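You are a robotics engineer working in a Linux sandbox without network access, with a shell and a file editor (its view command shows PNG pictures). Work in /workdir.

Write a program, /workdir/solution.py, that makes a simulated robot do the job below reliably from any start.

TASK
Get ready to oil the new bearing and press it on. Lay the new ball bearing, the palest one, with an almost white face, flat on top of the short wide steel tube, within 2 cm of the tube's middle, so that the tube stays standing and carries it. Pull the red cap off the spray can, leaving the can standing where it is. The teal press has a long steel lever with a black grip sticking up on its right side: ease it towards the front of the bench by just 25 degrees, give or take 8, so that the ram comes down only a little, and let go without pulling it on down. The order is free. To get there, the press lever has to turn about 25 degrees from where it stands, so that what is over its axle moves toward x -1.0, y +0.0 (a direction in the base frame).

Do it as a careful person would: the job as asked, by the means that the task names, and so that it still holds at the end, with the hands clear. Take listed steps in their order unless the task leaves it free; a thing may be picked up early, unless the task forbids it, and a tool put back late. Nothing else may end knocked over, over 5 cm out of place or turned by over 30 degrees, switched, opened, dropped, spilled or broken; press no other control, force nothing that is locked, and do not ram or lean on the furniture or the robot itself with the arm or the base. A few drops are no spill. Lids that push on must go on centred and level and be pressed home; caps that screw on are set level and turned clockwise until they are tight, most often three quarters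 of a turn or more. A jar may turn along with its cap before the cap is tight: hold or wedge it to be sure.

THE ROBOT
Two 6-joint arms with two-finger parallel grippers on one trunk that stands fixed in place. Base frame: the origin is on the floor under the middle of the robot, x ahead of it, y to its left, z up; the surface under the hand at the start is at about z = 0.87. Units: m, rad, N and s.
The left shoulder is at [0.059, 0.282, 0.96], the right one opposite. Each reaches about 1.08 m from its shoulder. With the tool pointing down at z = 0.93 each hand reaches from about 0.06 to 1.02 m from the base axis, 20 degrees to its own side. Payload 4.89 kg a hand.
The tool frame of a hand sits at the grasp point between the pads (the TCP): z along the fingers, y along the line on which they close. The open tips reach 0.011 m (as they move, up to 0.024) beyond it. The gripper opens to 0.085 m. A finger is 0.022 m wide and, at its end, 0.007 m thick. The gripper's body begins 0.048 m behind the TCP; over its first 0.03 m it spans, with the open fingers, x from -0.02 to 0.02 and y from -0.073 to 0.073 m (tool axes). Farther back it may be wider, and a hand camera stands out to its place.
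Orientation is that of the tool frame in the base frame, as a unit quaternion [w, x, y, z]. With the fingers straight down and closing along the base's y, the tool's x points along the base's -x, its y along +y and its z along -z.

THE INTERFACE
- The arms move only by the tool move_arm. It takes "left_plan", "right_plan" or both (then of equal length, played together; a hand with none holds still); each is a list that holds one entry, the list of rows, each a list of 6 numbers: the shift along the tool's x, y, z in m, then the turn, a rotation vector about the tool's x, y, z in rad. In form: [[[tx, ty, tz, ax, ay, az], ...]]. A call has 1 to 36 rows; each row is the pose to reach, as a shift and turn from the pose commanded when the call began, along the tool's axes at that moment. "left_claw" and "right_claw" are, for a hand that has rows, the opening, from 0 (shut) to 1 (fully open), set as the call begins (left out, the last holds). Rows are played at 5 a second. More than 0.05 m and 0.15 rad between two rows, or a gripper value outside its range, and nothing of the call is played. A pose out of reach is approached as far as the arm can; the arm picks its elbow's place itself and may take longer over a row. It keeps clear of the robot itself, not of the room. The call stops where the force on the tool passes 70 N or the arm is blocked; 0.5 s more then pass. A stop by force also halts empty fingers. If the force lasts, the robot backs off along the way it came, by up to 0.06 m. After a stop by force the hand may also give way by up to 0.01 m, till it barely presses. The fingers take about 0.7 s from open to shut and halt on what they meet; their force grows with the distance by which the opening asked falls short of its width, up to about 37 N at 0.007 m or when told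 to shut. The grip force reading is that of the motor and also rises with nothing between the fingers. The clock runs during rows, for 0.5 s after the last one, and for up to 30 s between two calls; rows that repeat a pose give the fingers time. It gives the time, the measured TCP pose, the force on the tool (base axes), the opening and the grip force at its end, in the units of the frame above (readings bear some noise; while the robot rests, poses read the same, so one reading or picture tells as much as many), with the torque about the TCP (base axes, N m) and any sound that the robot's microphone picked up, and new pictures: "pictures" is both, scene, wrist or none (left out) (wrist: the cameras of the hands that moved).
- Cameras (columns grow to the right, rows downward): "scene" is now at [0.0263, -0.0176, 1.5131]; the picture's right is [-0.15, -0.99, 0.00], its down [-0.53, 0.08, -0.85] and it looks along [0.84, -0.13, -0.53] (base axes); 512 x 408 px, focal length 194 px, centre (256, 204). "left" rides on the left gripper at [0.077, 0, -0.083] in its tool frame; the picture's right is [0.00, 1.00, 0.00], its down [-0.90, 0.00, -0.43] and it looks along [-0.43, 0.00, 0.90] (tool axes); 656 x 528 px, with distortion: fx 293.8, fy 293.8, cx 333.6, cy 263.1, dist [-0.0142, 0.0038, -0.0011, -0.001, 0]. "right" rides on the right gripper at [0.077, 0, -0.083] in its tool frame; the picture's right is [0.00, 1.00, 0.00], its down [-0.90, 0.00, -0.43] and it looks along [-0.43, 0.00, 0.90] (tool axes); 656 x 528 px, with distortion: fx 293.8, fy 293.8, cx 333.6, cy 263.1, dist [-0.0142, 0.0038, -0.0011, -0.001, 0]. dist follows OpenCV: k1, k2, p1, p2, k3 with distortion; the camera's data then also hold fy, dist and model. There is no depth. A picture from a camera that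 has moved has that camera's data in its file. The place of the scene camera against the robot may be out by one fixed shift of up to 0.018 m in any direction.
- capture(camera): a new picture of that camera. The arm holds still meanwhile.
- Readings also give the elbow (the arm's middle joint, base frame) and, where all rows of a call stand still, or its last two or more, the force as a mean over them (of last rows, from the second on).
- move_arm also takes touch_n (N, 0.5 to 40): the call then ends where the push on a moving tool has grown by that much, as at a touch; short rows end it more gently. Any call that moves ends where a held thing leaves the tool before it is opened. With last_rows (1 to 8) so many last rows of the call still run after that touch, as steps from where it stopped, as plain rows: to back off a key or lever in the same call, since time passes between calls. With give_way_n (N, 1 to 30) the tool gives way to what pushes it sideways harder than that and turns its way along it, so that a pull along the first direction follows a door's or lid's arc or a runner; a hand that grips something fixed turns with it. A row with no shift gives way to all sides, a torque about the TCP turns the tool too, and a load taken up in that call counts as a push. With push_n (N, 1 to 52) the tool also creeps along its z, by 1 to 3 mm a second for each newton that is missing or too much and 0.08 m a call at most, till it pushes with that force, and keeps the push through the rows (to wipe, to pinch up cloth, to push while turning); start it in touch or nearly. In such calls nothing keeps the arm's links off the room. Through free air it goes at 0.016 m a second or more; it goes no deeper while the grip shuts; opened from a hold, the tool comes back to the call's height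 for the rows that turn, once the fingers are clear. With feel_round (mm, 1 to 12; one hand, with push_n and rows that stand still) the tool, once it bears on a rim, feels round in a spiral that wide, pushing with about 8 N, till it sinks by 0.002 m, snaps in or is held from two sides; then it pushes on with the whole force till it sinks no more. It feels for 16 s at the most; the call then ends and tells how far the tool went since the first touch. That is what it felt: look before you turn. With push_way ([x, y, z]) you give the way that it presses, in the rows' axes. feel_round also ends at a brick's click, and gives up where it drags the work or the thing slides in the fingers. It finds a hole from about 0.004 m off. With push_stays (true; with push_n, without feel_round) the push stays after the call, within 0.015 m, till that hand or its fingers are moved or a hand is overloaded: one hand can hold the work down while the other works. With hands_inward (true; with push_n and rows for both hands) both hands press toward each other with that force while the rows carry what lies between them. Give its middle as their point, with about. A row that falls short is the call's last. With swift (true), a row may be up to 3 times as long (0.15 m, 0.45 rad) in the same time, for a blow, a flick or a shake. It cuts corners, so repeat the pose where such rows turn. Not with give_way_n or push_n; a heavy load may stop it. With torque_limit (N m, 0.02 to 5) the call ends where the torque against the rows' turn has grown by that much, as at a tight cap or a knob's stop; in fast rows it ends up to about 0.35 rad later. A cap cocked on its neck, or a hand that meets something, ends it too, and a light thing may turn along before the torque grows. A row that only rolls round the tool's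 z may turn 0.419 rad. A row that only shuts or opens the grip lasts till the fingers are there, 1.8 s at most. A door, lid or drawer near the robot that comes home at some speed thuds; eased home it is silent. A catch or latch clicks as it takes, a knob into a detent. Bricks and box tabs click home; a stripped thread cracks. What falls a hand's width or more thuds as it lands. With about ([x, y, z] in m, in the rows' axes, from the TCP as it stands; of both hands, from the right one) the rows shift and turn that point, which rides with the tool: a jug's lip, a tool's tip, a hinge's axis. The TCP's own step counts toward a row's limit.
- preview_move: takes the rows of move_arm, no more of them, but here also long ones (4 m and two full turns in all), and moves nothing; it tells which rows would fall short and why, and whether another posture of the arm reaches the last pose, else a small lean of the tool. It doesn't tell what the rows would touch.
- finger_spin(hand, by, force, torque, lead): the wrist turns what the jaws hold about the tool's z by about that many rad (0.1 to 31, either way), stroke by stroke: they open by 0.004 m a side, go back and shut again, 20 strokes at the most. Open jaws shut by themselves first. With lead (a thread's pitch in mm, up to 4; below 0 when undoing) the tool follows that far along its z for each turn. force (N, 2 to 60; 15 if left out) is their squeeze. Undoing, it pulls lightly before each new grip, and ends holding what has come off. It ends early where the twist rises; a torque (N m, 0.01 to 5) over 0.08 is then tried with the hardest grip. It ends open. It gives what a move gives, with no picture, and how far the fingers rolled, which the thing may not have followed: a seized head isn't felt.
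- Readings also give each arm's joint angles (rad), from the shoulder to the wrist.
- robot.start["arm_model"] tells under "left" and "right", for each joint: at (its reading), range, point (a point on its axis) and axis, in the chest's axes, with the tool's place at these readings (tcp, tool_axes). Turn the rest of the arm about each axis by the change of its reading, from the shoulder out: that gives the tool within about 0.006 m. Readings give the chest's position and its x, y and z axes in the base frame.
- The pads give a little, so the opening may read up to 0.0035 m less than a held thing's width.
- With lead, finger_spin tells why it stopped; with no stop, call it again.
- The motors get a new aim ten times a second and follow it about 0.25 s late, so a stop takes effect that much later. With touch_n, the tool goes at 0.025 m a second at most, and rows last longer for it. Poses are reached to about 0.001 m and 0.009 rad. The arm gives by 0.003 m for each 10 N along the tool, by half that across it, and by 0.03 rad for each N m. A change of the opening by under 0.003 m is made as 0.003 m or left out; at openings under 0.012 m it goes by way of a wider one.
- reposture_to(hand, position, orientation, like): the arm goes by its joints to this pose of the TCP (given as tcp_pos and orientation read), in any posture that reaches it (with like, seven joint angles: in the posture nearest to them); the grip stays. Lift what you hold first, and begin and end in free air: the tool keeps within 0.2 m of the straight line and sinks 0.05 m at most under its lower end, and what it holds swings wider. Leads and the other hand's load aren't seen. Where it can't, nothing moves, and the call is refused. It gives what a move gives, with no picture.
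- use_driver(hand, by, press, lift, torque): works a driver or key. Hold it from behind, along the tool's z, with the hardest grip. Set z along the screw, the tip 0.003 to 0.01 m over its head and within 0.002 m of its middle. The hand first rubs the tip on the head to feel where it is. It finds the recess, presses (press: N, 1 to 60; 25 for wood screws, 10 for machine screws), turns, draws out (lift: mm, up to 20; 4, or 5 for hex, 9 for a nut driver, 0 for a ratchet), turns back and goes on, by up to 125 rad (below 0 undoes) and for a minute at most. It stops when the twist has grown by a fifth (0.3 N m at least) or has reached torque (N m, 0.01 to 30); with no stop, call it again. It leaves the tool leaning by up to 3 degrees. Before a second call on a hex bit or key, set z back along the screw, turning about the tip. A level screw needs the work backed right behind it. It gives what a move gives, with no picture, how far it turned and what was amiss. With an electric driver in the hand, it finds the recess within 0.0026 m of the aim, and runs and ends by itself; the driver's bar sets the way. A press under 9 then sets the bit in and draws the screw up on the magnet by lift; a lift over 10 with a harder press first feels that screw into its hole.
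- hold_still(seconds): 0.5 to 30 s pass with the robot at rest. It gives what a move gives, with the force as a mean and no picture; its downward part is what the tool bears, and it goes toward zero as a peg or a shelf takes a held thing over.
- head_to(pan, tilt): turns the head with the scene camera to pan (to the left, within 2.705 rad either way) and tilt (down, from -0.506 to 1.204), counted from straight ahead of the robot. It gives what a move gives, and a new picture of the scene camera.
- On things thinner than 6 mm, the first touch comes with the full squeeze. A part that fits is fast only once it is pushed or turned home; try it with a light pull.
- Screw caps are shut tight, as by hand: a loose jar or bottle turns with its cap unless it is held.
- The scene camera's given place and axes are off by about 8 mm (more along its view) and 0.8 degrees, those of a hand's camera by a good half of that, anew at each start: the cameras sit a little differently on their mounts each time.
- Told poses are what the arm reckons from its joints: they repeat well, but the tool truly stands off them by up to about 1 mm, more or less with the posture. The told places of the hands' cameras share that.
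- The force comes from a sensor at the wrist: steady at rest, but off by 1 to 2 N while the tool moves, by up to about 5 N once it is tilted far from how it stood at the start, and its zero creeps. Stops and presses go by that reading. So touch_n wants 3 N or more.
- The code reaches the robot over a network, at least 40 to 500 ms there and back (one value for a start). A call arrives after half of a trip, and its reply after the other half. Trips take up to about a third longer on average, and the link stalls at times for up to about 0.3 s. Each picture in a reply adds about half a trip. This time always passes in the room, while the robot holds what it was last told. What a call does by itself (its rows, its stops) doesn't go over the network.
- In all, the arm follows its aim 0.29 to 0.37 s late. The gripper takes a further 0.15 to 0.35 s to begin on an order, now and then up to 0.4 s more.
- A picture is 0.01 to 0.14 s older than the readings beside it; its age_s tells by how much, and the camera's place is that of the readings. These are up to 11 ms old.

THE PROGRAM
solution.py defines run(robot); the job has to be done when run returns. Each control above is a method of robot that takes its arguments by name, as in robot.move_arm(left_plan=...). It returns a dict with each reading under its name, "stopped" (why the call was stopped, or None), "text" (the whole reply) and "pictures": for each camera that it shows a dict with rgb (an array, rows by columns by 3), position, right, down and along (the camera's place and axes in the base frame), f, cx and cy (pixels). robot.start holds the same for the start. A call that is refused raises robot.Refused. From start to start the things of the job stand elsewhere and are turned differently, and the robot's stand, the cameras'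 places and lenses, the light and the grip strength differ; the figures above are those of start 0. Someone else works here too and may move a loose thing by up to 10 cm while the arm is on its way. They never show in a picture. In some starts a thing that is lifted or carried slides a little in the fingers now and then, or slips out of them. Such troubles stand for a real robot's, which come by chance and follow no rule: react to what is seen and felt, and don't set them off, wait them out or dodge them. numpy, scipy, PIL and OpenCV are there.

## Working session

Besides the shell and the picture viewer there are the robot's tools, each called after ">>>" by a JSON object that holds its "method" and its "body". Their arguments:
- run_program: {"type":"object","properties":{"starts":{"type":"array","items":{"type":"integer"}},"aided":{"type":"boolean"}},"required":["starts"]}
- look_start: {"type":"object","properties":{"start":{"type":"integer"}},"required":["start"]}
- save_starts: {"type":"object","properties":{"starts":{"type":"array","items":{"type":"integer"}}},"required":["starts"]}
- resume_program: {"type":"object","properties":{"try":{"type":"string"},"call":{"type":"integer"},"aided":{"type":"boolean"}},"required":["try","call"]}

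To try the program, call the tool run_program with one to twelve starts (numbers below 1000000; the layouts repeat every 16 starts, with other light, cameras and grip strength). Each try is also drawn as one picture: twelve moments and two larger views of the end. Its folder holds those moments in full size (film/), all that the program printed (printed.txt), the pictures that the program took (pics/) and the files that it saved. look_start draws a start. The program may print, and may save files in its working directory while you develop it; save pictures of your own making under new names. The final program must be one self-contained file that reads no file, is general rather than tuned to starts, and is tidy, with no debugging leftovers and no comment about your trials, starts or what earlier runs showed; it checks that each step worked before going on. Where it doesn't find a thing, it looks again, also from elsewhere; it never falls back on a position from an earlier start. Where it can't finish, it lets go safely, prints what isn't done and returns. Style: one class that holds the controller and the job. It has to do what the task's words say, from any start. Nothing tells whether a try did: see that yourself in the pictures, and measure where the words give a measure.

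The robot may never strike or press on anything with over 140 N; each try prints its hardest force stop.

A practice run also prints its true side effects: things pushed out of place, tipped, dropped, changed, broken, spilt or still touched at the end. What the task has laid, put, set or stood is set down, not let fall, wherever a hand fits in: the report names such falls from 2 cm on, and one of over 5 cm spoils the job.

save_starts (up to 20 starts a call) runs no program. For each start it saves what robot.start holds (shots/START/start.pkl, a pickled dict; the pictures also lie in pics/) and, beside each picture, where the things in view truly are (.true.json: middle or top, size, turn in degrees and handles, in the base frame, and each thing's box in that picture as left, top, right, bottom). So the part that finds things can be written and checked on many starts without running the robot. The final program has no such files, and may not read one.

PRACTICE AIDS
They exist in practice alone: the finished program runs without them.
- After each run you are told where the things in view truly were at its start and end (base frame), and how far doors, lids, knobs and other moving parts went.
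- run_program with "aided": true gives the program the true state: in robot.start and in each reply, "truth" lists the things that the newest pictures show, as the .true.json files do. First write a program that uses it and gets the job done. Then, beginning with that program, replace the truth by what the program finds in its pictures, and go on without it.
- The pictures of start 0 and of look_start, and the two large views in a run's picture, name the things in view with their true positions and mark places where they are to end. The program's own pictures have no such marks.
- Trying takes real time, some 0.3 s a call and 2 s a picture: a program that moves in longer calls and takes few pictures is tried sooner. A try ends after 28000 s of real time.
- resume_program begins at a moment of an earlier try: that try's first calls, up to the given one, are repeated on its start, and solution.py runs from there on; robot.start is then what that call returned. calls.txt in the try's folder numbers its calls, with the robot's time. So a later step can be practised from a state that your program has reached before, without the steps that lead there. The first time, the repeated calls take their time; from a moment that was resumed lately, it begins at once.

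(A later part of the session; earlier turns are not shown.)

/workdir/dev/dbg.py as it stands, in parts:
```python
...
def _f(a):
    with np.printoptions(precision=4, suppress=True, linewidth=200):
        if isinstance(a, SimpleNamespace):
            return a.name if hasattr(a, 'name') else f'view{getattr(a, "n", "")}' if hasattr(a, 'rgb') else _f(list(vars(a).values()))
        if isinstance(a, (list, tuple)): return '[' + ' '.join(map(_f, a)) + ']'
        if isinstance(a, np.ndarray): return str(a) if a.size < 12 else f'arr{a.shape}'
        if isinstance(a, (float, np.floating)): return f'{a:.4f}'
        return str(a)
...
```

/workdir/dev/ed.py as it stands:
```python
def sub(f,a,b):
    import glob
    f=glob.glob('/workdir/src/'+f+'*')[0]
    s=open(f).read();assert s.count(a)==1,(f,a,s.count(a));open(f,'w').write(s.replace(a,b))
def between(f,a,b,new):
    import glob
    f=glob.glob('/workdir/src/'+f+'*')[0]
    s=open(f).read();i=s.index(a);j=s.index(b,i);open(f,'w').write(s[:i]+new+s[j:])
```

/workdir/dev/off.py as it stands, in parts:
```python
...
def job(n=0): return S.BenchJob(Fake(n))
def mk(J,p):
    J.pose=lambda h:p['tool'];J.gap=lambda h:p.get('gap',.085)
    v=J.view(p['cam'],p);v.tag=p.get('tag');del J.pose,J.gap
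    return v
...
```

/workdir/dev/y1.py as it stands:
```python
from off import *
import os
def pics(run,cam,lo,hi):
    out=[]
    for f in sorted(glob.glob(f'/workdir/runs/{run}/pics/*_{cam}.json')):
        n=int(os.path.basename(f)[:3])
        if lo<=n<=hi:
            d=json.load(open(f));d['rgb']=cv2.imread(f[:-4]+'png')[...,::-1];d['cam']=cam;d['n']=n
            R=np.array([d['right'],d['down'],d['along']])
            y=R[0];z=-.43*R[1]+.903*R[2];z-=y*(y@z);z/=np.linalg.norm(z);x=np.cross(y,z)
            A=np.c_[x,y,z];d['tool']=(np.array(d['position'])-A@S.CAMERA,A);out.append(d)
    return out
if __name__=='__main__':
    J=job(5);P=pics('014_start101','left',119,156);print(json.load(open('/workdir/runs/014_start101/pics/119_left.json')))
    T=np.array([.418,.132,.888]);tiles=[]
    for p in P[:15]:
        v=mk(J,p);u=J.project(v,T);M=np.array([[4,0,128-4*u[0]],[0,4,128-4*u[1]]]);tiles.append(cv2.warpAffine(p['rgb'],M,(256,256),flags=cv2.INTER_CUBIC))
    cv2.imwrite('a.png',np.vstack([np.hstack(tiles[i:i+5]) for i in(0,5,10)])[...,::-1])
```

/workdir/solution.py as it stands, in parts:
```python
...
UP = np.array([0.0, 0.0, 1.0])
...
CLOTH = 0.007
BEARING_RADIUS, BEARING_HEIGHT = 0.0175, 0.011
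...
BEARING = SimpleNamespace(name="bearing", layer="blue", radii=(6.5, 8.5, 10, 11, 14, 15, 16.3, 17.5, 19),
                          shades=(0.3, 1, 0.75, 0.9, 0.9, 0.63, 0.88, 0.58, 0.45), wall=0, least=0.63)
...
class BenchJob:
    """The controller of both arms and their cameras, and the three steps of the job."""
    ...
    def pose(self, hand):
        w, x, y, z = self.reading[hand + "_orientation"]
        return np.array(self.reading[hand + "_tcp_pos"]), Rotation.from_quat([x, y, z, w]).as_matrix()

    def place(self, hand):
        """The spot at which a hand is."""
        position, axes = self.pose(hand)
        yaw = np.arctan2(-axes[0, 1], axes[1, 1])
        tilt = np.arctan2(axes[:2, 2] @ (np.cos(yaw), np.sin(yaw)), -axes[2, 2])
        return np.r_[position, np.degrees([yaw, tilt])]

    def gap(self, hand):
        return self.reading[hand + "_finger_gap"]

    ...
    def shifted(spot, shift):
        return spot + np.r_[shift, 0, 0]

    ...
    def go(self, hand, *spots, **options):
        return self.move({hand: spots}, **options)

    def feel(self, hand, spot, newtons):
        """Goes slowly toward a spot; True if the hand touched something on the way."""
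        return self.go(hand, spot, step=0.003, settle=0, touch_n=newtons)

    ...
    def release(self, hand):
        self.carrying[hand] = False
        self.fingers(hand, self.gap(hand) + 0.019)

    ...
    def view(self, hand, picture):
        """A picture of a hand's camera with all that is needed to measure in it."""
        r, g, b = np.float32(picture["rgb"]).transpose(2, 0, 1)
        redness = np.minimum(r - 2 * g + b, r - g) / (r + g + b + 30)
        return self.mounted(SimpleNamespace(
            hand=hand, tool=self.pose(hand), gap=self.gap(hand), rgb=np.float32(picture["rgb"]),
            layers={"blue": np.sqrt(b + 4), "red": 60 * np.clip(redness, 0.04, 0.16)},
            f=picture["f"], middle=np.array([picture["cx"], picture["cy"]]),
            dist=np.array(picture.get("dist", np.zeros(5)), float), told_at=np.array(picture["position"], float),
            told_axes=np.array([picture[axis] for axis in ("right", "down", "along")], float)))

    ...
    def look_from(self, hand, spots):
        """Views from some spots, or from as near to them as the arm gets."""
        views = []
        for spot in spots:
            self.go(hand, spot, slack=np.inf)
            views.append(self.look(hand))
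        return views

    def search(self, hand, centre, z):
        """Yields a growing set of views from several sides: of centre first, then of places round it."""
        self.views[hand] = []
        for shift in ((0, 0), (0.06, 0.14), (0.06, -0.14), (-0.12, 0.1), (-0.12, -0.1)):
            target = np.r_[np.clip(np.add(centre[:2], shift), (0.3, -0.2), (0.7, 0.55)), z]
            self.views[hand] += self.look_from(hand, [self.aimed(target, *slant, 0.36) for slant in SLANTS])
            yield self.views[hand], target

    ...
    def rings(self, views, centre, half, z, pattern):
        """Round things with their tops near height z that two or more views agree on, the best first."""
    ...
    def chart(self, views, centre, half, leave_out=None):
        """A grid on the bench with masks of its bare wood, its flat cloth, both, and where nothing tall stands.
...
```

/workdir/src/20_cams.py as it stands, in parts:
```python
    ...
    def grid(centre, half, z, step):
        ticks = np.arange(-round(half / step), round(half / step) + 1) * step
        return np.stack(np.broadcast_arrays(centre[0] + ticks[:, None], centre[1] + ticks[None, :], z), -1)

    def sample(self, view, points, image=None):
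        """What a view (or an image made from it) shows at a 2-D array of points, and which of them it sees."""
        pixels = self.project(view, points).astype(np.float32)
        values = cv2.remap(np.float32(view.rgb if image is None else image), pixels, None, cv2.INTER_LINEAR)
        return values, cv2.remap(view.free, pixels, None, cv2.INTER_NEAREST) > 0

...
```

View /workdir/dev/a.png

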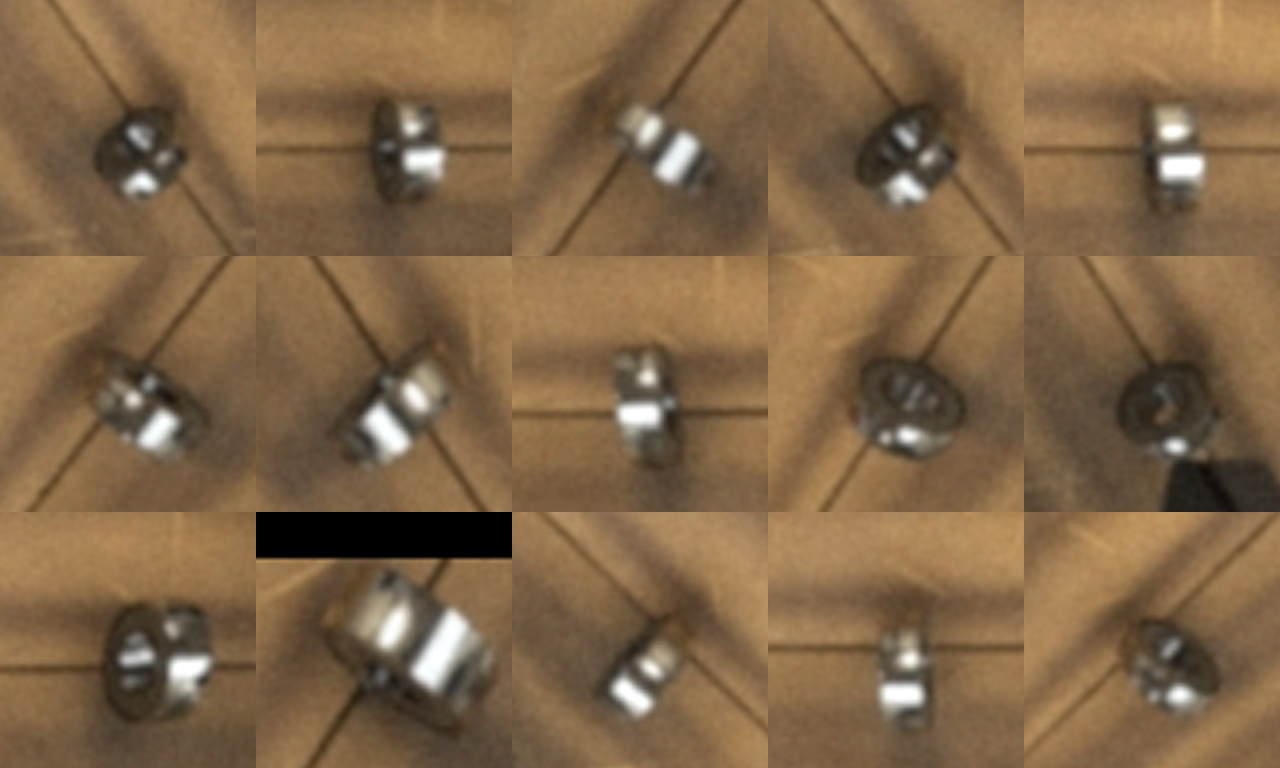

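```bash
cd /workdir/dev; cat x2.py | head -40; cat x3.py; grep -l "left hand carried has slipped" ../runs/*/printed.txt; cat > y2.py <<'E'
from y1 import *
J=job(5);A=pics('014_start101','left',90,95);B=pics('014_start101','left',119,124)
pts=J.grid((.45,.15),.3,.87+.027,.0015);row=[]
for a,b in zip(A,B):
    va,vb=mk(J,a),mk(J,b);print(va.at-vb.at)
    ca,sa=J.sample(va,pts);cb,sb=J.sample(vb,pts)
    d=np.abs(np.log(cv2.GaussianBlur(ca,(0,0),.8)+15)-np.log(cv2.GaussianBlur(cb,(0,0),.8)+15)).max(2)*(sa&sb)
    row.append(np.vstack([cb,np.dstack([np.clip(d*500,0,255)]*3)]))
cv2.imwrite('a.png',np.hstack(row)[...,::-1])
E
python y2.py
```

```text
_rng = np.random.default_rng()
def _delta(name):
    a, r = _rng.uniform(0, 6.28), _rng.uniform(0.02, 0.1)
    d = r * np.array([np.cos(a), np.sin(a), 0]); print('TEST: believed', name, 'shifted by', d.round(3)); return d
_done = set()
def _once(name):
    first = name not in _done; _done.add(name); return first
_a, _b, _c = BenchJob.cap_is_off, BenchJob.find_new_bearing, BenchJob.bearing_is_laid
def _cap(self):
    r = _a(self)
    if _once('can'): self.can = self.can + _delta('can')
    return r
def _find(self):
    r = _b(self)
    if _once('bearing'): r = self.bearing_lead = r + _delta('bearing')
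    return r
def _pick(self, *a, _old=BenchJob.pick_bearing):
    _old(self, *a)
    if _once('tube'): self.tube = self.tube + _delta('tube')
BenchJob.cap_is_off, BenchJob.find_new_bearing, BenchJob.pick_bearing = _cap, _find, _pick
BenchJob.lever_is_eased = lambda self: True

def _eased(self, _old=BenchJob.lever_is_eased):
    try: return _old(self)
    finally:
        if self.grip is not None:
            _bi.print('EXTRA', file=_LOG)
            for yaws, d in (((-36, -12), 0.38), ((6, -18), 0.27)):
                self.grip_in(self.look_from("right", [self.aimed(self.grip, y, 72, d) for y in yaws]), self.grip)
BenchJob.lever_is_eased = _eased
BenchJob.cap_is_off = BenchJob.bearing_is_laid = lambda self: True
../runs/009_start33/printed.txt
../runs/009_start48/printed.txt
../runs/010_start65/printed.txt
../runs/010_start66/printed.txt
../runs/010_start74/printed.txt
../runs/011_start87/printed.txt
../runs/014_start101/printed.txt
[ 0.0003 -0.0007  0.0029]
[-0.0004  0.0006  0.0001]
[-0.0006  0.0006 -0.0019][ WARN:0@0.509] global loadsave.cpp:1063 imwrite_ Unsupported depth image for selected encoder is fallbacked to CV_8U.
```

View /workdir/dev/a.png

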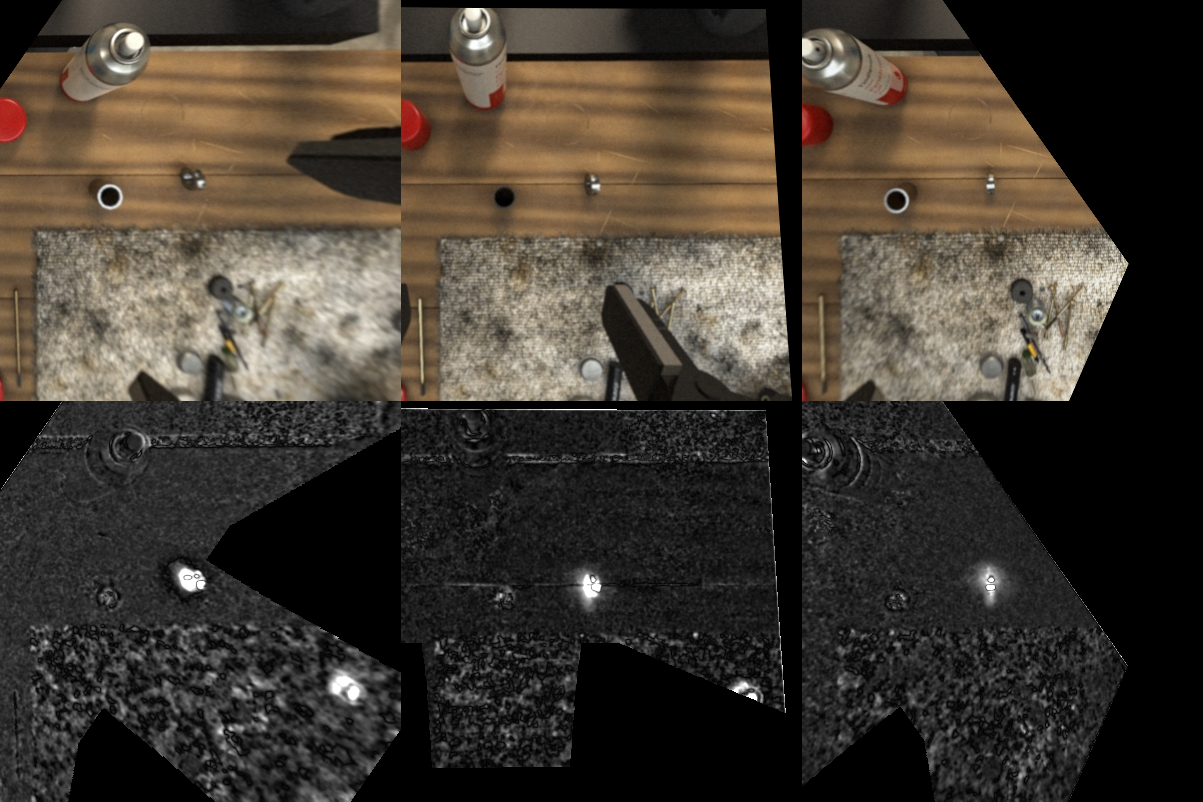

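```bash
cd /workdir/dev; cp -r ../src src_v1; cat > x4.py <<'E'

# staged test: stand the bearing on its rim, or lean it on the cloth's edge, then report it lost
_done = set()
def _stage(self, chart, _old=BenchJob.bring_bearing):
    if 'staged' in _done: return _old(self, chart)
    _done.add('staged')
    rng = np.random.default_rng(int(abs(self.tube[0]) * 1e6))
    here = self.place("left")
    rows = chart.points[:, 0, 0]; j = np.abs(chart.points[0, :, 1] - 0.3).argmin()
    edge = rows[(chart.wood[:, j - 30:j + 30].mean(1) > 0.6) & (rows < here[0])].max() - 0.003
    kind = _KIND if _KIND else rng.choice(['wood', 'cloth', 'edge'])
    self.go("left", self.shifted(here, 0.17 * UP))
    if kind == 'edge':
        at = np.array([edge - rng.uniform(0.002, 0.008), rng.uniform(0.25, 0.35)])
        self.go("left", np.r_[at, self.bench + 0.17, 0, 0], np.r_[at, self.bench + 0.05, 0, 0])
        self.feel("left", np.r_[at, self.bench + 0.012, 0, 0], 3)
    else:
        if kind == 'wood': at, yaw = np.array([rng.uniform(0.33, edge - 0.04), rng.uniform(0.2, 0.3)]), rng.uniform(70, 130)
        else: at, yaw = np.array([edge + rng.uniform(0.025, 0.04), rng.uniform(0.25, 0.33)]), rng.uniform(120, 135)
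        self.go("left", np.r_[at, self.bench + 0.2, yaw, 0], np.r_[at, self.bench + 0.2, yaw, -80], np.r_[at, self.bench + 0.06, yaw, -80])
        self.feel("left", np.r_[at, self.bench + 0.015, yaw, -80], 3)
    self.release("left")
    print('TEST: staged', kind, at.round(3), self.place("left").round(3))
    raise RuntimeError("staged")
BenchJob.bring_bearing = _stage
def _capoff(self, _old=BenchJob.cap_is_off):
    _old(self); return True
BenchJob.cap_is_off = _capoff
BenchJob.lever_is_eased = lambda self: True
_KIND = None
E
cat > x5.py <<'E'

def _lay(self, _old=BenchJob.lay_bearing):
    if 'staged' in _done:
        _bi.print('REPEAT', file=_LOG)
        self.look_from("left", [v.spot for v in self.earlier]); 
        self.find_new_bearing_once()
        return True
    tv = self.views["left"]
    try: return _old(self)
    finally: self.earlier = tv[-3:] + self.views["left"][-3:]; _bi.print('EARLIER', _f(self.earlier), file=_LOG)
def _once(self):
    for views, centre in self.search("left", self.bearing_lead, self.bench):
        self.rings(views, centre, 0.25, self.bench + BEARING_HEIGHT + CLOTH / 2, BEARING); break
BenchJob.lay_bearing = _lay; BenchJob.find_new_bearing_once = _once
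E
python - <<'E'
from ed import *
sub('20','hand=hand, tool=self.pose(hand), gap=self.gap(hand), rgb=np.float32(picture["rgb"]),','hand=hand, tool=self.pose(hand), spot=self.place(hand), gap=self.gap(hand), rgb=np.float32(picture["rgb"]),')
E
cd ..; cat src/*.py dev/dbg.py dev/x4.py dev/x5.py > solution.py; awk 'length>120{print FILENAME": "FNR": "length}' src/*.py
```

```text
(no output)
```

>>> {"method": "run_program", "body": {"starts": [0,1,2,3,4,5,6,7]}}

```text
start 0: the program ran to its end; ended at 141 s after 72 calls; force stops 0; side effects: none; picture: runs/015_start0/film.png
truly, at the start (base frame, m): new bearing middle [0.637, 0.37, 0.882], turned -120.0 degrees; wide drift tube middle [0.367, 0.001, 0.89], turned 18.0 degrees; penetrating oil can middle [0.512, 0.111, 0.951], turned 146.0 degrees; press lever middle [0.925, -0.428, 1.402], turned to 0.0 degrees (shut 0.0, open 190.0); lid middle [0.512, 0.111, 1.023], turned 146.0 degrees; press ram middle [0.83, -0.37, 1.325], slid to 0.0 (shut 0.0, open 0.112); narrow drift tube middle [0.63, -0.2, 0.9], turned -90.0 degrees; safety goggles middle [0.371, -0.324, 0.907], turned -78.0 degrees; long bolt middle [0.658, 0.244, 0.884], turned 131.0 degrees; grub screw middle [0.635, 0.211, 0.879], turned 131.0 degrees; inner ring middle [0.637, 0.37, 0.882], turned to 0.0 degrees (shut 0.0, open 360.0); pulley screw middle [0.664, 0.201, 0.885], turned -90.0 degrees; long bolt middle [0.665, 0.233, 0.882], turned 13.0 degrees; rubber foot middle [0.635, 0.179, 0.882], turned -90.0 degrees; belt pulley middle [0.664, 0.201, 0.884], turned -90.0 degrees; long bolt middle [0.685, 0.249, 0.884], turned -3.0 degrees
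truly, at the end (base frame, m): new bearing middle [0.4, 0.214, 0.888], turned 25.0 degrees; wide drift tube middle [0.367, 0.001, 0.89], turned 18.0 degrees; penetrating oil can middle [0.512, 0.111, 0.951], turned 146.0 degrees; press lever middle [0.925, -0.428, 1.402], turned to 0.0 degrees (shut 0.0, open 190.0); rubber mallet middle [0.54, -0.42, 0.899], turned -82.0 degrees; safety goggles middle [0.371, -0.324, 0.907], turned -78.0 degrees; motor end shield middle [0.701, 0.502, 0.916], turned -49.0 degrees; inner ring middle [0.688, 0.457, 0.882], turned to 0.0 degrees (shut 0.0, open 360.0); old bearing middle [0.688, 0.457, 0.882], turned -70.0 degrees; inner ring middle [0.4, 0.214, 0.888], turned to -0.0 degrees (shut 0.0, open 360.0); steel parts dish middle [0.7, -0.57, 0.891], turned -90.0 degrees; lid middle [0.512, 0.111, 1.023], turned 146.0 degrees; press ram middle [0.83, -0.37, 1.325], slid to 0.0 (shut 0.0, open 0.112)
truly, parts that move: press lever turns from 0 (shut) to 190 (open) degrees: 0 at the start, 0 to 0 on the way, 0 at the end; press ram slides from 0 (shut) to 112 (open) mm: 0 at the start, 0 to 0 on the way, 0 at the end; inner ring turns from 0 (shut) to 360 (open) degrees: 0 at the start, 0 to 0 on the way, -0 at the end; inner ring turns from 0 (shut) to 360 (open) degrees: 0 at the start, 0 to 0 on the way, -0 at the end; inner ring turns from 0 (shut) to 360 (open) degrees: 0 at the start, 0 to 0 on the way, 0 at the end; inner ring turns from 0 (shut) to 360 (open) degrees: -0 at the start, -0 to -0 on the way, -0 at the end; inner ring turns from 0 (shut) to 360 (open) degrees: -0 at the start, -0 to -0 on the way, -0 at the end
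TEST: staged wood [0.396 0.222] [  0.395   0.227   0.909 114.877 -76.144]
At 88 s: staged.
At 89 s: the left hand does not get to [0.42, 0.5, 1.22, 0.0, 0.0].
At 90 s: the left hand does not get to [0.42, 0.5, 1.22, 0.0, 0.0].
All three steps are done.

start 1: the program ran to its end; ended at 142 s after 70 calls; force stops 0; side effects: none; picture: runs/015_start1/film.png
truly, at the start (base frame, m): new bearing middle [0.587, 0.42, 0.882], turned -120.0 degrees; wide drift tube middle [0.292, -0.06, 0.89], turned -175.0 degrees; penetrating oil can middle [0.348, 0.095, 0.951], turned 58.0 degrees; press lever middle [0.875, -0.378, 1.402], turned to 0.0 degrees (shut 0.0, open 190.0); press ram middle [0.78, -0.32, 1.325], slid to 0.0 (shut 0.0, open 0.112); lid middle [0.348, 0.095, 1.023], turned 58.0 degrees; pulley screw middle [0.614, 0.251, 0.885], turned -90.0 degrees; long bolt middle [0.608, 0.294, 0.884], turned 131.0 degrees; rubber foot middle [0.585, 0.229, 0.882], turned -90.0 degrees; belt pulley middle [0.614, 0.251, 0.884], turned -90.0 degrees; long bolt middle [0.615, 0.283, 0.882], turned 13.0 degrees; narrow drift tube middle [0.58, -0.15, 0.9], turned -90.0 degrees; long bolt middle [0.616, 0.274, 0.88], turned 147.0 degrees; long bolt middle [0.635, 0.299, 0.884], turned -3.0 degrees; short screw middle [0.631, 0.264, 0.881], turned 75.0 degrees; short driver bit middle [0.647, 0.242, 0.886], turned 61.0 degrees
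truly, at the end (base frame, m): new bearing middle [0.528, 0.254, 0.895], turned -150.0 degrees; wide drift tube middle [0.292, -0.06, 0.89], turned -175.0 degrees; penetrating oil can middle [0.348, 0.095, 0.951], turned 58.0 degrees; press lever middle [0.875, -0.378, 1.402], turned to 0.0 degrees (shut 0.0, open 190.0); rubber mallet middle [0.49, -0.37, 0.899], turned -82.0 degrees; wave spring washer middle [0.62, 0.581, 0.89], turned -49.0 degrees; motor end shield middle [0.651, 0.552, 0.916], turned -49.0 degrees; inner ring middle [0.638, 0.507, 0.882], turned to 0.0 degrees (shut 0.0, open 360.0); old bearing middle [0.638, 0.507, 0.882], turned -70.0 degrees; steel parts dish middle [0.65, -0.52, 0.891], turned -90.0 degrees; safety goggles middle [0.32, -0.27, 0.907], turned -80.0 degrees; inner ring middle [0.528, 0.254, 0.895], turned to -0.1 degrees (shut 0.0, open 360.0); press ram middle [0.78, -0.32, 1.325], slid to 0.0 (shut 0.0, open 0.112); long bolt middle [0.608, 0.294, 0.884], turned 131.0 degrees; long bolt middle [0.635, 0.299, 0.884], turned -3.0 degrees; long bolt middle [0.615, 0.283, 0.882], turned 13.0 degrees
truly, parts that move: press lever turns from 0 (shut) to 190 (open) degrees: 0 at the start, 0 to 0 on the way, 0 at the end; press ram slides from 0 (shut) to 112 (open) mm: 0 at the start, 0 to 0 on the way, 0 at the end; inner ring turns from 0 (shut) to 360 (open) degrees: 0 at the start, -0.1 to 0 on the way, -0.1 at the end; inner ring turns from 0 (shut) to 360 (open) degrees: 0 at the start, -0.1 to 0 on the way, -0.1 at the end; inner ring turns from 0 (shut) to 360 (open) degrees: 0 at the start, 0 to 0 on the way, 0 at the end; inner ring turns from 0 (shut) to 360 (open) degrees: -0.1 at the start, -0.1 to -0.1 on the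 way, -0.1 at the end; inner ring turns from 0 (shut) to 360 (open) degrees: -0.1 at the start, -0.1 to -0.1 on the way, -0.1 at the end
TEST: staged cloth [0.52  0.266] [  0.52    0.267   0.907 120.104 -79.932]
At 85 s: staged.
All three steps are done.

start 2: the program ran to its end; ended at 184 s after 85 calls; force stops 0; side effects: new bearing was dropped, not set down; picture: runs/015_start2/film.png
truly, at the start (base frame, m): new bearing middle [0.587, 0.37, 0.882], turned -120.0 degrees; wide drift tube middle [0.357, 0.034, 0.89], turned -10.0 degrees; penetrating oil can middle [0.393, -0.043, 0.951], turned 66.0 degrees; press lever middle [0.875, -0.428, 1.402], turned to 0.0 degrees (shut 0.0, open 190.0); press ram middle [0.78, -0.37, 1.325], slid to 0.0 (shut 0.0, open 0.112); lid middle [0.393, -0.043, 1.023], turned 66.0 degrees; narrow drift tube middle [0.58, -0.2, 0.9], turned -90.0 degrees; long bolt middle [0.608, 0.244, 0.884], turned 131.0 degrees; pulley screw middle [0.614, 0.201, 0.885], turned -90.0 degrees; grub screw middle [0.585, 0.211, 0.879], turned 131.0 degrees; long bolt middle [0.615, 0.233, 0.882], turned 13.0 degrees; inner ring middle [0.587, 0.37, 0.882], turned to 0.0 degrees (shut 0.0, open 360.0); long bolt middle [0.635, 0.249, 0.884], turned -3.0 degrees; belt pulley middle [0.614, 0.201, 0.884], turned -90.0 degrees; rubber foot middle [0.585, 0.179, 0.882], turned -90.0 degrees; long bolt middle [0.616, 0.224, 0.88], turned 147.0 degrees
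truly, at the end (base frame, m): new bearing middle [0.548, 0.201, 0.882], turned 122.0 degrees; wide drift tube middle [0.357, 0.034, 0.89], turned -10.0 degrees; penetrating oil can middle [0.393, -0.043, 0.951], turned 66.0 degrees; press lever middle [0.875, -0.428, 1.402], turned to 0.0 degrees (shut 0.0, open 190.0); rubber mallet middle [0.49, -0.42, 0.899], turned -82.0 degrees; safety goggles middle [0.32, -0.32, 0.907], turned -80.0 degrees; motor end shield middle [0.651, 0.502, 0.916], turned -49.0 degrees; press ram middle [0.78, -0.37, 1.325], slid to 0.0 (shut 0.0, open 0.112); inner ring middle [0.638, 0.457, 0.882], turned to 0.0 degrees (shut 0.0, open 360.0); old bearing middle [0.638, 0.457, 0.882], turned -70.0 degrees; steel parts dish middle [0.65, -0.57, 0.891], turned -90.0 degrees
truly, parts that move: press lever turns from 0 (shut) to 190 (open) degrees: 0 at the start, 0 to 0 on the way, 0 at the end; press ram slides from 0 (shut) to 112 (open) mm: 0 at the start, 0 to 0 on the way, 0 at the end; inner ring turns from 0 (shut) to 360 (open) degrees: 0 at the start, 0 to 1.1 on the way, 0 at the end; inner ring turns from 0 (shut) to 360 (open) degrees: 0 at the start, 0 to 0 on the way, -0 at the end; inner ring turns from 0 (shut) to 360 (open) degrees: 0 at the start, 0 to 0 on the way, 0 at the end; inner ring turns from 0 (shut) to 360 (open) degrees: -0 at the start, -0 to -0 on the way, -0 at the end
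At 86 s: row 1 steps farther than a row can; nothing moved.
At 97 s: the left hand does not get to [0.35, 0.26, 0.88, 126.13, -42.85].
At 99 s: the left hand does not get to [0.35, 0.26, 0.88, 126.5, -42.82].
At 127 s: what the left hand carried has slipped out.
All three steps are done.

start 3: the program ran to its end; ended at 161 s after 70 calls; force stops 0; side effects: none; picture: runs/015_start3/film.png
truly, at the start (base frame, m): new bearing middle [0.587, 0.42, 0.882], turned -120.0 degrees; wide drift tube middle [0.28, -0.008, 0.89], turned 141.0 degrees; penetrating oil can middle [0.448, 0.006, 0.951], turned -50.0 degrees; press lever middle [0.875, -0.378, 1.402], turned to 0.0 degrees (shut 0.0, open 190.0); press ram middle [0.78, -0.32, 1.325], slid to 0.0 (shut 0.0, open 0.112); lid middle [0.448, 0.006, 1.023], turned -50.0 degrees; pulley screw middle [0.614, 0.251, 0.885], turned -90.0 degrees; long bolt middle [0.608, 0.294, 0.884], turned 131.0 degrees; rubber foot middle [0.585, 0.229, 0.882], turned -90.0 degrees; narrow drift tube middle [0.58, -0.15, 0.9], turned -90.0 degrees; belt pulley middle [0.614, 0.251, 0.884], turned -90.0 degrees; long bolt middle [0.615, 0.283, 0.882], turned 13.0 degrees; long bolt middle [0.616, 0.274, 0.88], turned 147.0 degrees; long bolt middle [0.635, 0.299, 0.884], turned -3.0 degrees; short screw middle [0.631, 0.264, 0.881], turned 75.0 degrees; short driver bit middle [0.647, 0.242, 0.886], turned 61.0 degrees
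truly, at the end (base frame, m): new bearing middle [0.525, 0.272, 0.895], turned 34.0 degrees; wide drift tube middle [0.28, -0.008, 0.89], turned 141.0 degrees; penetrating oil can middle [0.448, 0.006, 0.951], turned -50.0 degrees; press lever middle [0.875, -0.378, 1.402], turned to 0.0 degrees (shut 0.0, open 190.0); rubber mallet middle [0.49, -0.37, 0.899], turned -82.0 degrees; wave spring washer middle [0.62, 0.581, 0.89], turned -49.0 degrees; motor end shield middle [0.651, 0.552, 0.916], turned -49.0 degrees; inner ring middle [0.638, 0.507, 0.882], turned to 0.0 degrees (shut 0.0, open 360.0); old bearing middle [0.638, 0.507, 0.882], turned -70.0 degrees; steel parts dish middle [0.65, -0.52, 0.891], turned -90.0 degrees; inner ring middle [0.525, 0.272, 0.895], turned to 0.0 degrees (shut 0.0, open 360.0); safety goggles middle [0.32, -0.27, 0.907], turned -80.0 degrees; press ram middle [0.78, -0.32, 1.325], slid to 0.0 (shut 0.0, open 0.112); long bolt middle [0.608, 0.294, 0.884], turned 131.0 degrees; long bolt middle [0.635, 0.299, 0.884], turned -3.0 degrees; long bolt middle [0.615, 0.283, 0.882], turned 13.0 degrees
truly, parts that move: press lever turns from 0 (shut) to 190 (open) degrees: 0 at the start, 0 to 0 on the way, 0 at the end; press ram slides from 0 (shut) to 112 (open) mm: 0 at the start, 0 to 0 on the way, 0 at the end; inner ring turns from 0 (shut) to 360 (open) degrees: 0 at the start, 0 to 0 on the way, 0 at the end; inner ring turns from 0 (shut) to 360 (open) degrees: 0 at the start, 0 to 0 on the way, 0 at the end; inner ring turns from 0 (shut) to 360 (open) degrees: 0 at the start, 0 to 0 on the way, 0 at the end; inner ring turns from 0 (shut) to 360 (open) degrees: 0 at the start, 0 to 0 on the way, 0 at the end; inner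 ring turns from 0 (shut) to 360 (open) degrees: 0 at the start, 0 to 0 on the way, 0 at the end; inner ring turns from 0 (shut) to 360 (open) degrees: 0 at the start, 0 to 0 on the way, 0 at the end
TEST: staged cloth [0.517 0.283] [  0.517   0.284   0.907 124.212 -79.801]
At 95 s: staged.
All three steps are done.

start 4: the program ran to its end; ended at 153 s after 70 calls; force stops 0; side effects: none; picture: runs/015_start4/film.png
truly, at the start (base frame, m): new bearing middle [0.587, 0.37, 0.882], turned -120.0 degrees; wide drift tube middle [0.283, -0.072, 0.89], turned -50.0 degrees; penetrating oil can middle [0.438, 0.111, 0.951], turned 81.0 degrees; press lever middle [0.875, -0.428, 1.402], turned to 0.0 degrees (shut 0.0, open 190.0); lid middle [0.438, 0.111, 1.023], turned 81.0 degrees; press ram middle [0.78, -0.37, 1.325], slid to 0.0 (shut 0.0, open 0.112); narrow drift tube middle [0.58, -0.2, 0.9], turned -90.0 degrees; long bolt middle [0.608, 0.244, 0.884], turned 131.0 degrees; pulley screw middle [0.614, 0.201, 0.885], turned -90.0 degrees; grub screw middle [0.585, 0.211, 0.879], turned 131.0 degrees; long bolt middle [0.615, 0.233, 0.882], turned 13.0 degrees; inner ring middle [0.587, 0.37, 0.882], turned to 0.0 degrees (shut 0.0, open 360.0); long bolt middle [0.635, 0.249, 0.884], turned -3.0 degrees; belt pulley middle [0.614, 0.201, 0.884], turned -90.0 degrees; rubber foot middle [0.585, 0.179, 0.882], turned -90.0 degrees; long bolt middle [0.616, 0.224, 0.88], turned 147.0 degrees
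truly, at the end (base frame, m): new bearing middle [0.379, 0.218, 0.875], turned 46.0 degrees; wide drift tube middle [0.283, -0.072, 0.89], turned -50.0 degrees; penetrating oil can middle [0.438, 0.111, 0.951], turned 81.0 degrees; press lever middle [0.875, -0.428, 1.402], turned to 0.0 degrees (shut 0.0, open 190.0); rubber mallet middle [0.49, -0.42, 0.899], turned -82.0 degrees; safety goggles middle [0.32, -0.32, 0.907], turned -80.0 degrees; motor end shield middle [0.651, 0.502, 0.916], turned -49.0 degrees; press ram middle [0.78, -0.37, 1.325], slid to 0.0 (shut 0.0, open 0.112); inner ring middle [0.638, 0.457, 0.882], turned to 0.0 degrees (shut 0.0, open 360.0); old bearing middle [0.638, 0.457, 0.882], turned -70.0 degrees; steel parts dish middle [0.65, -0.57, 0.891], turned -90.0 degrees; lid middle [0.438, 0.111, 1.023], turned 81.0 degrees; inner ring middle [0.379, 0.218, 0.875], turned to 0.5 degrees (shut 0.0, open 360.0)
truly, parts that move: press lever turns from 0 (shut) to 190 (open) degrees: 0 at the start, 0 to 0 on the way, 0 at the end; press ram slides from 0 (shut) to 112 (open) mm: 0 at the start, 0 to 0 on the way, 0 at the end; inner ring turns from 0 (shut) to 360 (open) degrees: 0 at the start, 0 to 0.5 on the way, 0.5 at the end; inner ring turns from 0 (shut) to 360 (open) degrees: 0 at the start, 0 to 0 on the way, 0 at the end; inner ring turns from 0 (shut) to 360 (open) degrees: 0 at the start, 0 to 0 on the way, 0 at the end; inner ring turns from 0 (shut) to 360 (open) degrees: 0 at the start, 0 to 0 on the way, 0 at the end; inner ring turns from 0 (shut) to 360 (open) degrees: 0 at the start, 0 to 0 on the way, 0 at the end; inner ring turns from 0 (shut) to 360 (open) degrees: 0.5 at the start, 0.5 to 0.5 on the way,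 0.5 at the end
TEST: staged wood [0.381 0.214] [  0.381   0.214   0.908  79.074 -79.877]
At 91 s: staged.
All three steps are done.

start 5: the program ran to its end; ended at 158 s after 75 calls; force stops 0; side effects: none; picture: runs/015_start5/film.png
truly, at the start (base frame, m): new bearing middle [0.587, 0.37, 0.882], turned -120.0 degrees; wide drift tube middle [0.438, 0.0, 0.89], turned -163.0 degrees; penetrating oil can middle [0.268, -0.03, 0.951], turned 178.0 degrees; press lever middle [0.875, -0.428, 1.402], turned to 0.0 degrees (shut 0.0, open 190.0); press ram middle [0.78, -0.37, 1.325], slid to 0.0 (shut 0.0, open 0.112); narrow drift tube middle [0.58, -0.2, 0.9], turned -90.0 degrees; long bolt middle [0.608, 0.244, 0.884], turned 131.0 degrees; pulley screw middle [0.614, 0.201, 0.885], turned -90.0 degrees; grub screw middle [0.585, 0.211, 0.879], turned 131.0 degrees; long bolt middle [0.615, 0.233, 0.882], turned 13.0 degrees; inner ring middle [0.587, 0.37, 0.882], turned to 0.0 degrees (shut 0.0, open 360.0); long bolt middle [0.635, 0.249, 0.884], turned -3.0 degrees; belt pulley middle [0.614, 0.201, 0.884], turned -90.0 degrees; rubber foot middle [0.585, 0.179, 0.882], turned -90.0 degrees; long bolt middle [0.616, 0.224, 0.88], turned 147.0 degrees; short screw middle [0.631, 0.214, 0.881], turned 75.0 degrees
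truly, at the end (base frame, m): new bearing middle [0.336, 0.273, 0.875], turned 170.0 degrees; wide drift tube middle [0.438, 0.0, 0.89], turned -163.0 degrees; penetrating oil can middle [0.268, -0.03, 0.951], turned 178.0 degrees; press lever middle [0.875, -0.428, 1.402], turned to 0.0 degrees (shut 0.0, open 190.0); rubber mallet middle [0.49, -0.42, 0.899], turned -82.0 degrees; safety goggles middle [0.32, -0.32, 0.907], turned -80.0 degrees; motor end shield middle [0.651, 0.502, 0.916], turned -49.0 degrees; inner ring middle [0.638, 0.457, 0.882], turned to 0.0 degrees (shut 0.0, open 360.0); old bearing middle [0.638, 0.457, 0.882], turned -70.0 degrees; press ram middle [0.78, -0.37, 1.325], slid to 0.0 (shut 0.0, open 0.112); steel parts dish middle [0.65, -0.57, 0.891], turned -90.0 degrees; inner ring middle [0.336, 0.273, 0.875], turned to -0.0 degrees (shut 0.0, open 360.0)
truly, parts that move: press lever turns from 0 (shut) to 190 (open) degrees: 0 at the start, 0 to 0 on the way, 0 at the end; press ram slides from 0 (shut) to 112 (open) mm: 0 at the start, 0 to 0 on the way, 0 at the end; inner ring turns from 0 (shut) to 360 (open) degrees: 0 at the start, 0 to 0 on the way, -0 at the end; inner ring turns from 0 (shut) to 360 (open) degrees: 0 at the start, 0 to 0 on the way, 0 at the end; inner ring turns from 0 (shut) to 360 (open) degrees: 0 at the start, 0 to 0 on the way, 0 at the end; inner ring turns from 0 (shut) to 360 (open) degrees: -0 at the start, -0 to -0 on the way, -0 at the end; inner ring turns from 0 (shut) to 360 (open) degrees: -0 at the start, -0 to -0 on the way, -0 at the end; inner ring turns from 0 (shut) to 360 (open) degrees: -0 at the start, -0 to -0 on the way, -0 at the end
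At 81 s: the left hand does not get to [0.38, 0.21, 0.93, 126.06, -80.0].
At 86 s: row 1 steps farther than a row can; nothing moved.
At 87 s: row 1 steps farther than a row can; nothing moved.
All three steps are done.

start 6: the program ran to its end; ended at 154 s after 70 calls; force stops 0; side effects: none; picture: runs/015_start6/film.png
truly, at the start (base frame, m): new bearing middle [0.637, 0.37, 0.882], turned -120.0 degrees; wide drift tube middle [0.468, -0.143, 0.89], turned -27.0 degrees; penetrating oil can middle [0.475, 0.064, 0.951], turned -29.0 degrees; press lever middle [0.925, -0.428, 1.402], turned to 0.0 degrees (shut 0.0, open 190.0); lid middle [0.475, 0.064, 1.023], turned -29.0 degrees; press ram middle [0.83, -0.37, 1.325], slid to 0.0 (shut 0.0, open 0.112); narrow drift tube middle [0.63, -0.2, 0.9], turned -90.0 degrees; safety goggles middle [0.371, -0.324, 0.907], turned -78.0 degrees; long bolt middle [0.658, 0.244, 0.884], turned 131.0 degrees; grub screw middle [0.635, 0.211, 0.879], turned 131.0 degrees; inner ring middle [0.637, 0.37, 0.882], turned to 0.0 degrees (shut 0.0, open 360.0); pulley screw middle [0.664, 0.201, 0.885], turned -90.0 degrees; long bolt middle [0.665, 0.233, 0.882], turned 13.0 degrees; rubber foot middle [0.635, 0.179, 0.882], turned -90.0 degrees; belt pulley middle [0.664, 0.201, 0.884], turned -90.0 degrees; long bolt middle [0.685, 0.249, 0.884], turned -3.0 degrees
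truly, at the end (base frame, m): new bearing middle [0.472, 0.208, 0.875], turned 54.0 degrees; wide drift tube middle [0.468, -0.143, 0.89], turned -27.0 degrees; penetrating oil can middle [0.475, 0.064, 0.951], turned -29.0 degrees; press lever middle [0.925, -0.428, 1.402], turned to 0.0 degrees (shut 0.0, open 190.0); rubber mallet middle [0.54, -0.42, 0.899], turned -82.0 degrees; safety goggles middle [0.371, -0.324, 0.907], turned -78.0 degrees; motor end shield middle [0.701, 0.502, 0.916], turned -49.0 degrees; inner ring middle [0.688, 0.457, 0.882], turned to 0.0 degrees (shut 0.0, open 360.0); old bearing middle [0.688, 0.457, 0.882], turned -70.0 degrees; steel parts dish middle [0.7, -0.57, 0.891], turned -90.0 degrees; press ram middle [0.83, -0.37, 1.325], slid to 0.0 (shut 0.0, open 0.112)
truly, parts that move: press lever turns from 0 (shut) to 190 (open) degrees: 0 at the start, 0 to 0 on the way, 0 at the end; press ram slides from 0 (shut) to 112 (open) mm: 0 at the start, 0 to 0 on the way, 0 at the end; inner ring turns from 0 (shut) to 360 (open) degrees: 0 at the start, 0 to 0.2 on the way, 0 at the end; inner ring turns from 0 (shut) to 360 (open) degrees: 0 at the start, 0 to 0 on the way, 0 at the end; inner ring turns from 0 (shut) to 360 (open) degrees: 0 at the start, 0 to 0 on the way, 0 at the end
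TEST: staged wood [0.473 0.202] [  0.474   0.203   0.908 106.378 -80.166]
At 92 s: staged.
All three steps are done.

start 7: the program ran to its end; ended at 140 s after 72 calls; force stops 0; side effects: new bearing was dropped, not set down; pressed on bench with the arm or base; picture: runs/015_start7/film.png
truly, at the start (base frame, m): new bearing middle [0.587, 0.37, 0.882], turned -120.0 degrees; wide drift tube middle [0.255, -0.097, 0.89], turned 138.0 degrees; penetrating oil can middle [0.437, -0.063, 0.951], turned 15.0 degrees; press lever middle [0.875, -0.428, 1.402], turned to 0.0 degrees (shut 0.0, open 190.0); press ram middle [0.78, -0.37, 1.325], slid to 0.0 (shut 0.0, open 0.112); lid middle [0.437, -0.063, 1.023], turned 15.0 degrees; narrow drift tube middle [0.58, -0.2, 0.9], turned -90.0 degrees; long bolt middle [0.608, 0.244, 0.884], turned 131.0 degrees; pulley screw middle [0.614, 0.201, 0.885], turned -90.0 degrees; grub screw middle [0.585, 0.211, 0.879], turned 131.0 degrees; long bolt middle [0.615, 0.233, 0.882], turned 13.0 degrees; inner ring middle [0.587, 0.37, 0.882], turned to 0.0 degrees (shut 0.0, open 360.0); long bolt middle [0.635, 0.249, 0.884], turned -3.0 degrees; belt pulley middle [0.614, 0.201, 0.884], turned -90.0 degrees; rubber foot middle [0.585, 0.179, 0.882], turned -90.0 degrees; long bolt middle [0.616, 0.224, 0.88], turned 147.0 degrees
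truly, at the end (base frame, m): new bearing middle [0.552, 0.223, 0.882], turned 61.0 degrees; wide drift tube middle [0.255, -0.097, 0.89], turned 138.0 degrees; penetrating oil can middle [0.437, -0.063, 0.951], turned 15.0 degrees; press lever middle [0.875, -0.428, 1.402], turned to 0.0 degrees (shut 0.0, open 190.0); rubber mallet middle [0.49, -0.42, 0.899], turned -82.0 degrees; wave spring washer middle [0.62, 0.531, 0.89], turned -49.0 degrees; safety goggles middle [0.32, -0.32, 0.907], turned -80.0 degrees; motor end shield middle [0.651, 0.502, 0.916], turned -49.0 degrees; press ram middle [0.78, -0.37, 1.325], slid to 0.0 (shut 0.0, open 0.112); inner ring middle [0.638, 0.457, 0.882], turned to 0.0 degrees (shut 0.0, open 360.0); old bearing middle [0.638, 0.457, 0.882], turned -70.0 degrees; steel parts dish middle [0.65, -0.57, 0.891], turned -90.0 degrees
truly, parts that move: press lever turns from 0 (shut) to 190 (open) degrees: 0 at the start, 0 to 0 on the way, 0 at the end; press ram slides from 0 (shut) to 112 (open) mm: 0 at the start, 0 to 0 on the way, 0 at the end; inner ring turns from 0 (shut) to 360 (open) degrees: 0 at the start, 0 to 0.1 on the way, 0 at the end; inner ring turns from 0 (shut) to 360 (open) degrees: 0 at the start, 0 to 0 on the way, 0 at the end; inner ring turns from 0 (shut) to 360 (open) degrees: 0 at the start, 0 to 0 on the way, 0 at the end; inner ring turns from 0 (shut) to 360 (open) degrees: 0.1 at the start, 0.1 to 0.1 on the way, 0.1 at the end; inner ring turns from 0 (shut) to 360 (open) degrees: 0.1 at the start, 0.1 to 0.1 on the way, 0.1 at the end; inner ring turns from 0 (shut) to 360 (open) degrees: 0.1 at the start, 0.1 to 0.1 on the way, 0.1 at the end
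At 83 s: the arm was stopped: stopped in row 7 (left hand): the arm was blocked (forearm on something outside); the commanded pose is now the measured one.
At 88 s: the left hand does not get to [0.42, 0.5, 1.22, 0.0, 0.0].
At 89 s: the left hand does not get to [0.42, 0.5, 1.22, 0.0, 0.0].
All three steps are done.
```

```bash
cd /workdir/runs; grep -n -B1 -A12 "^7[89]\.\|^80\." 015_start5/log.txt | cut -c1-190 | head -30; echo; grep -A9 "^8[4-7]\." 015_start0/log.txt | cut -c1-190 | head -16; for i in 0 1 2 3 4 5 6 7; do grep -h "EARLIER\|REPEAT" -A0 015_start$i/log.txt | tr '\n' ' '; tail -1 015_start$i/log.txt | cut -c1-50,110-400; done; python -c "import scipy;print(scipy.__version__)"; head -5 015_start5/calls.txt
```

```text
61-74.7 l n7  [0.5873, 0.3699, 1.0707] F [-0.3, -0.4, -0.6] [0.2, -0.4, -0.1] gap 0.0348 30.5  
62:80.9 l n34  [0.3788, 0.2116, 1.0692] F [-1.1, -0.6, 1.1] [0.3, -0.4, -0.6] gap 0.0348 31.0  
63-EARLIER [view11 view12 view13 view14 view15 view16]
64-85.5 l n36 {'touch_n': 3} [0.3788, 0.2116, 1.0171] F [-0.9, -0.4, 0.7] [0.3, -0.1, -0.6] gap 0.0348 30.3  
65-86.8 l n36 {'touch_n': 3} [0.3788, 0.2116, 1.0171] F [-1.0, -0.5, 0.8] [0.2, -0.2, -0.3] gap 0.0348 30.1  
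66-91.2 l n17  [0.3949, -0.0629, 1.1574] F [0.2, -0.2, -1.0] [0.0, 0.5, -0.3] gap 0.0348 30.6  
67-   view19 left
68-94.5 l n11  [0.4967, 0.0008, 1.1652] F [-0.3, -0.6, -0.6] [0.6, -0.4, -0.4] gap 0.0348 30.5  
69-   view20 left
70-97.7 l n11  [0.3941, 0.0634, 1.1582] F [0.0, -0.4, -0.8] [-0.2, 0.4, -0.6] gap 0.0348 30.7  
71-   view21 left
72-97.7 rings [[view19 view20 view21] [0.4388 0.0007 0.9098] 0.0600 0.9208 bearing] -> []
73-97.7 rings [[view19 view20 view21] [0.4388 0.0007 0.9101] 0.3500 0.9136 tube] -> [[[0.4389 0.0007 0.9101] 0.9325]]
74-97.7 bearing_is_laid [] -> False

85.5 l n15 {'touch_n': 3} [0.4012, 0.2379, 0.9036] F [-8.7, 7.2, -28.8] [1.2, 0.6, 0.5] gap 0.0336 36.7 stopped in row 10 (left hand): the force on the tool changed by as much as was asked; 
   TEXT time: 85.5 | left_tcp_pos: [0.4012, 0.2379, 0.9036] | left_orientation: [0.317, 0.671, -0.432, 0.512] | left_ft_force: [-8.7, 7.2, -28.8] | left_moment: [-2.11, -0.75, 0.25] | left_f
87.7 l n1 {'left_claw': 0.6188235294117646} [0.3948, 0.2272, 0.909] F [-0.7, -0.9, 0.1] [0.2, -0.4, 0.0] gap 0.0528 0.1  
EARLIER [view11 view12 view13 view14 view15 view16]
89.1 l n30  [0.3574, 0.2995, 0.9248] F [-0.9, -0.8, 0.1] [-0.2, -0.4, 0.1] gap 0.0528 0.0  
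90.1 l n28  [0.3575, 0.2999, 0.9251] F [-0.6, -0.8, 0.0] [0.0, -0.6, 0.1] gap 0.0528 0.0  
94.3 l n17  [0.3249, -0.0632, 1.1581] F [0.0, 0.6, -0.2] [-0.3, -0.3, 0.4] gap 0.0528 0.0  
   view19 left
97.6 l n11  [0.4259, 0.0005, 1.164] F [-0.2, 0.5, 0.0] [0.4, -0.2, 0.6] gap 0.0528 0.1  
   view20 left
100.8 l n11  [0.3247, 0.0635, 1.1584] F [0.1, 0.1, 0.4] [0.0, 0.0, 0.2] gap 0.0528 0.1  
   view21 left
EARLIER [view11 view12 view13 view14 view15 view16] -- REPEAT 140.9 l n1 {'left_claw': 1.0} [0.4198, 0.5005, 1.2
EARLIER [view11 view12 view13 view14 view15 view16] -- REPEAT 142.3 l n13  [0.4193, 0.5002, 1.2198] F [-0.5, 0.7
EARLIER [view11 view12 view13 view14 view15 view16] -- REPEAT -- REPEAT 184.2 l n13  [0.4197, 0.4998, 1.2207] F [1.0, 0.0,
EARLIER [view11 view12 view13 view14 view15 view16] -- REPEAT 160.6 l n13  [0.4202, 0.5009, 1.2201] F [0.3, 0.1,
EARLIER [view11 view12 view13 view14 view15 view16] -- REPEAT 152.5 l n13  [0.4196, 0.4995, 1.2216] F [-0.2, -1.
EARLIER [view11 view12 view13 view14 view15 view16] -- REPEAT 158.2 l n1 {'left_claw': 1.0} [0.4193, 0.5017, 1.2
EARLIER [view11 view12 view13 view14 view15 view16] -- REPEAT 153.5 l n13  [0.42, 0.5003, 1.2199] F [0.0, 0.3, -
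EARLIER [view11 view12 view13 view14 view15 view16] -- REPEAT 140.3 l n1 {'left_claw': 1.0} [0.4203, 0.5, 1.2201
1.16.1
1 2.7 s move_arm
2 2.9 s capture
3 3.2 s capture
4 6.3 s move_arm
5 6.5 s capture
```

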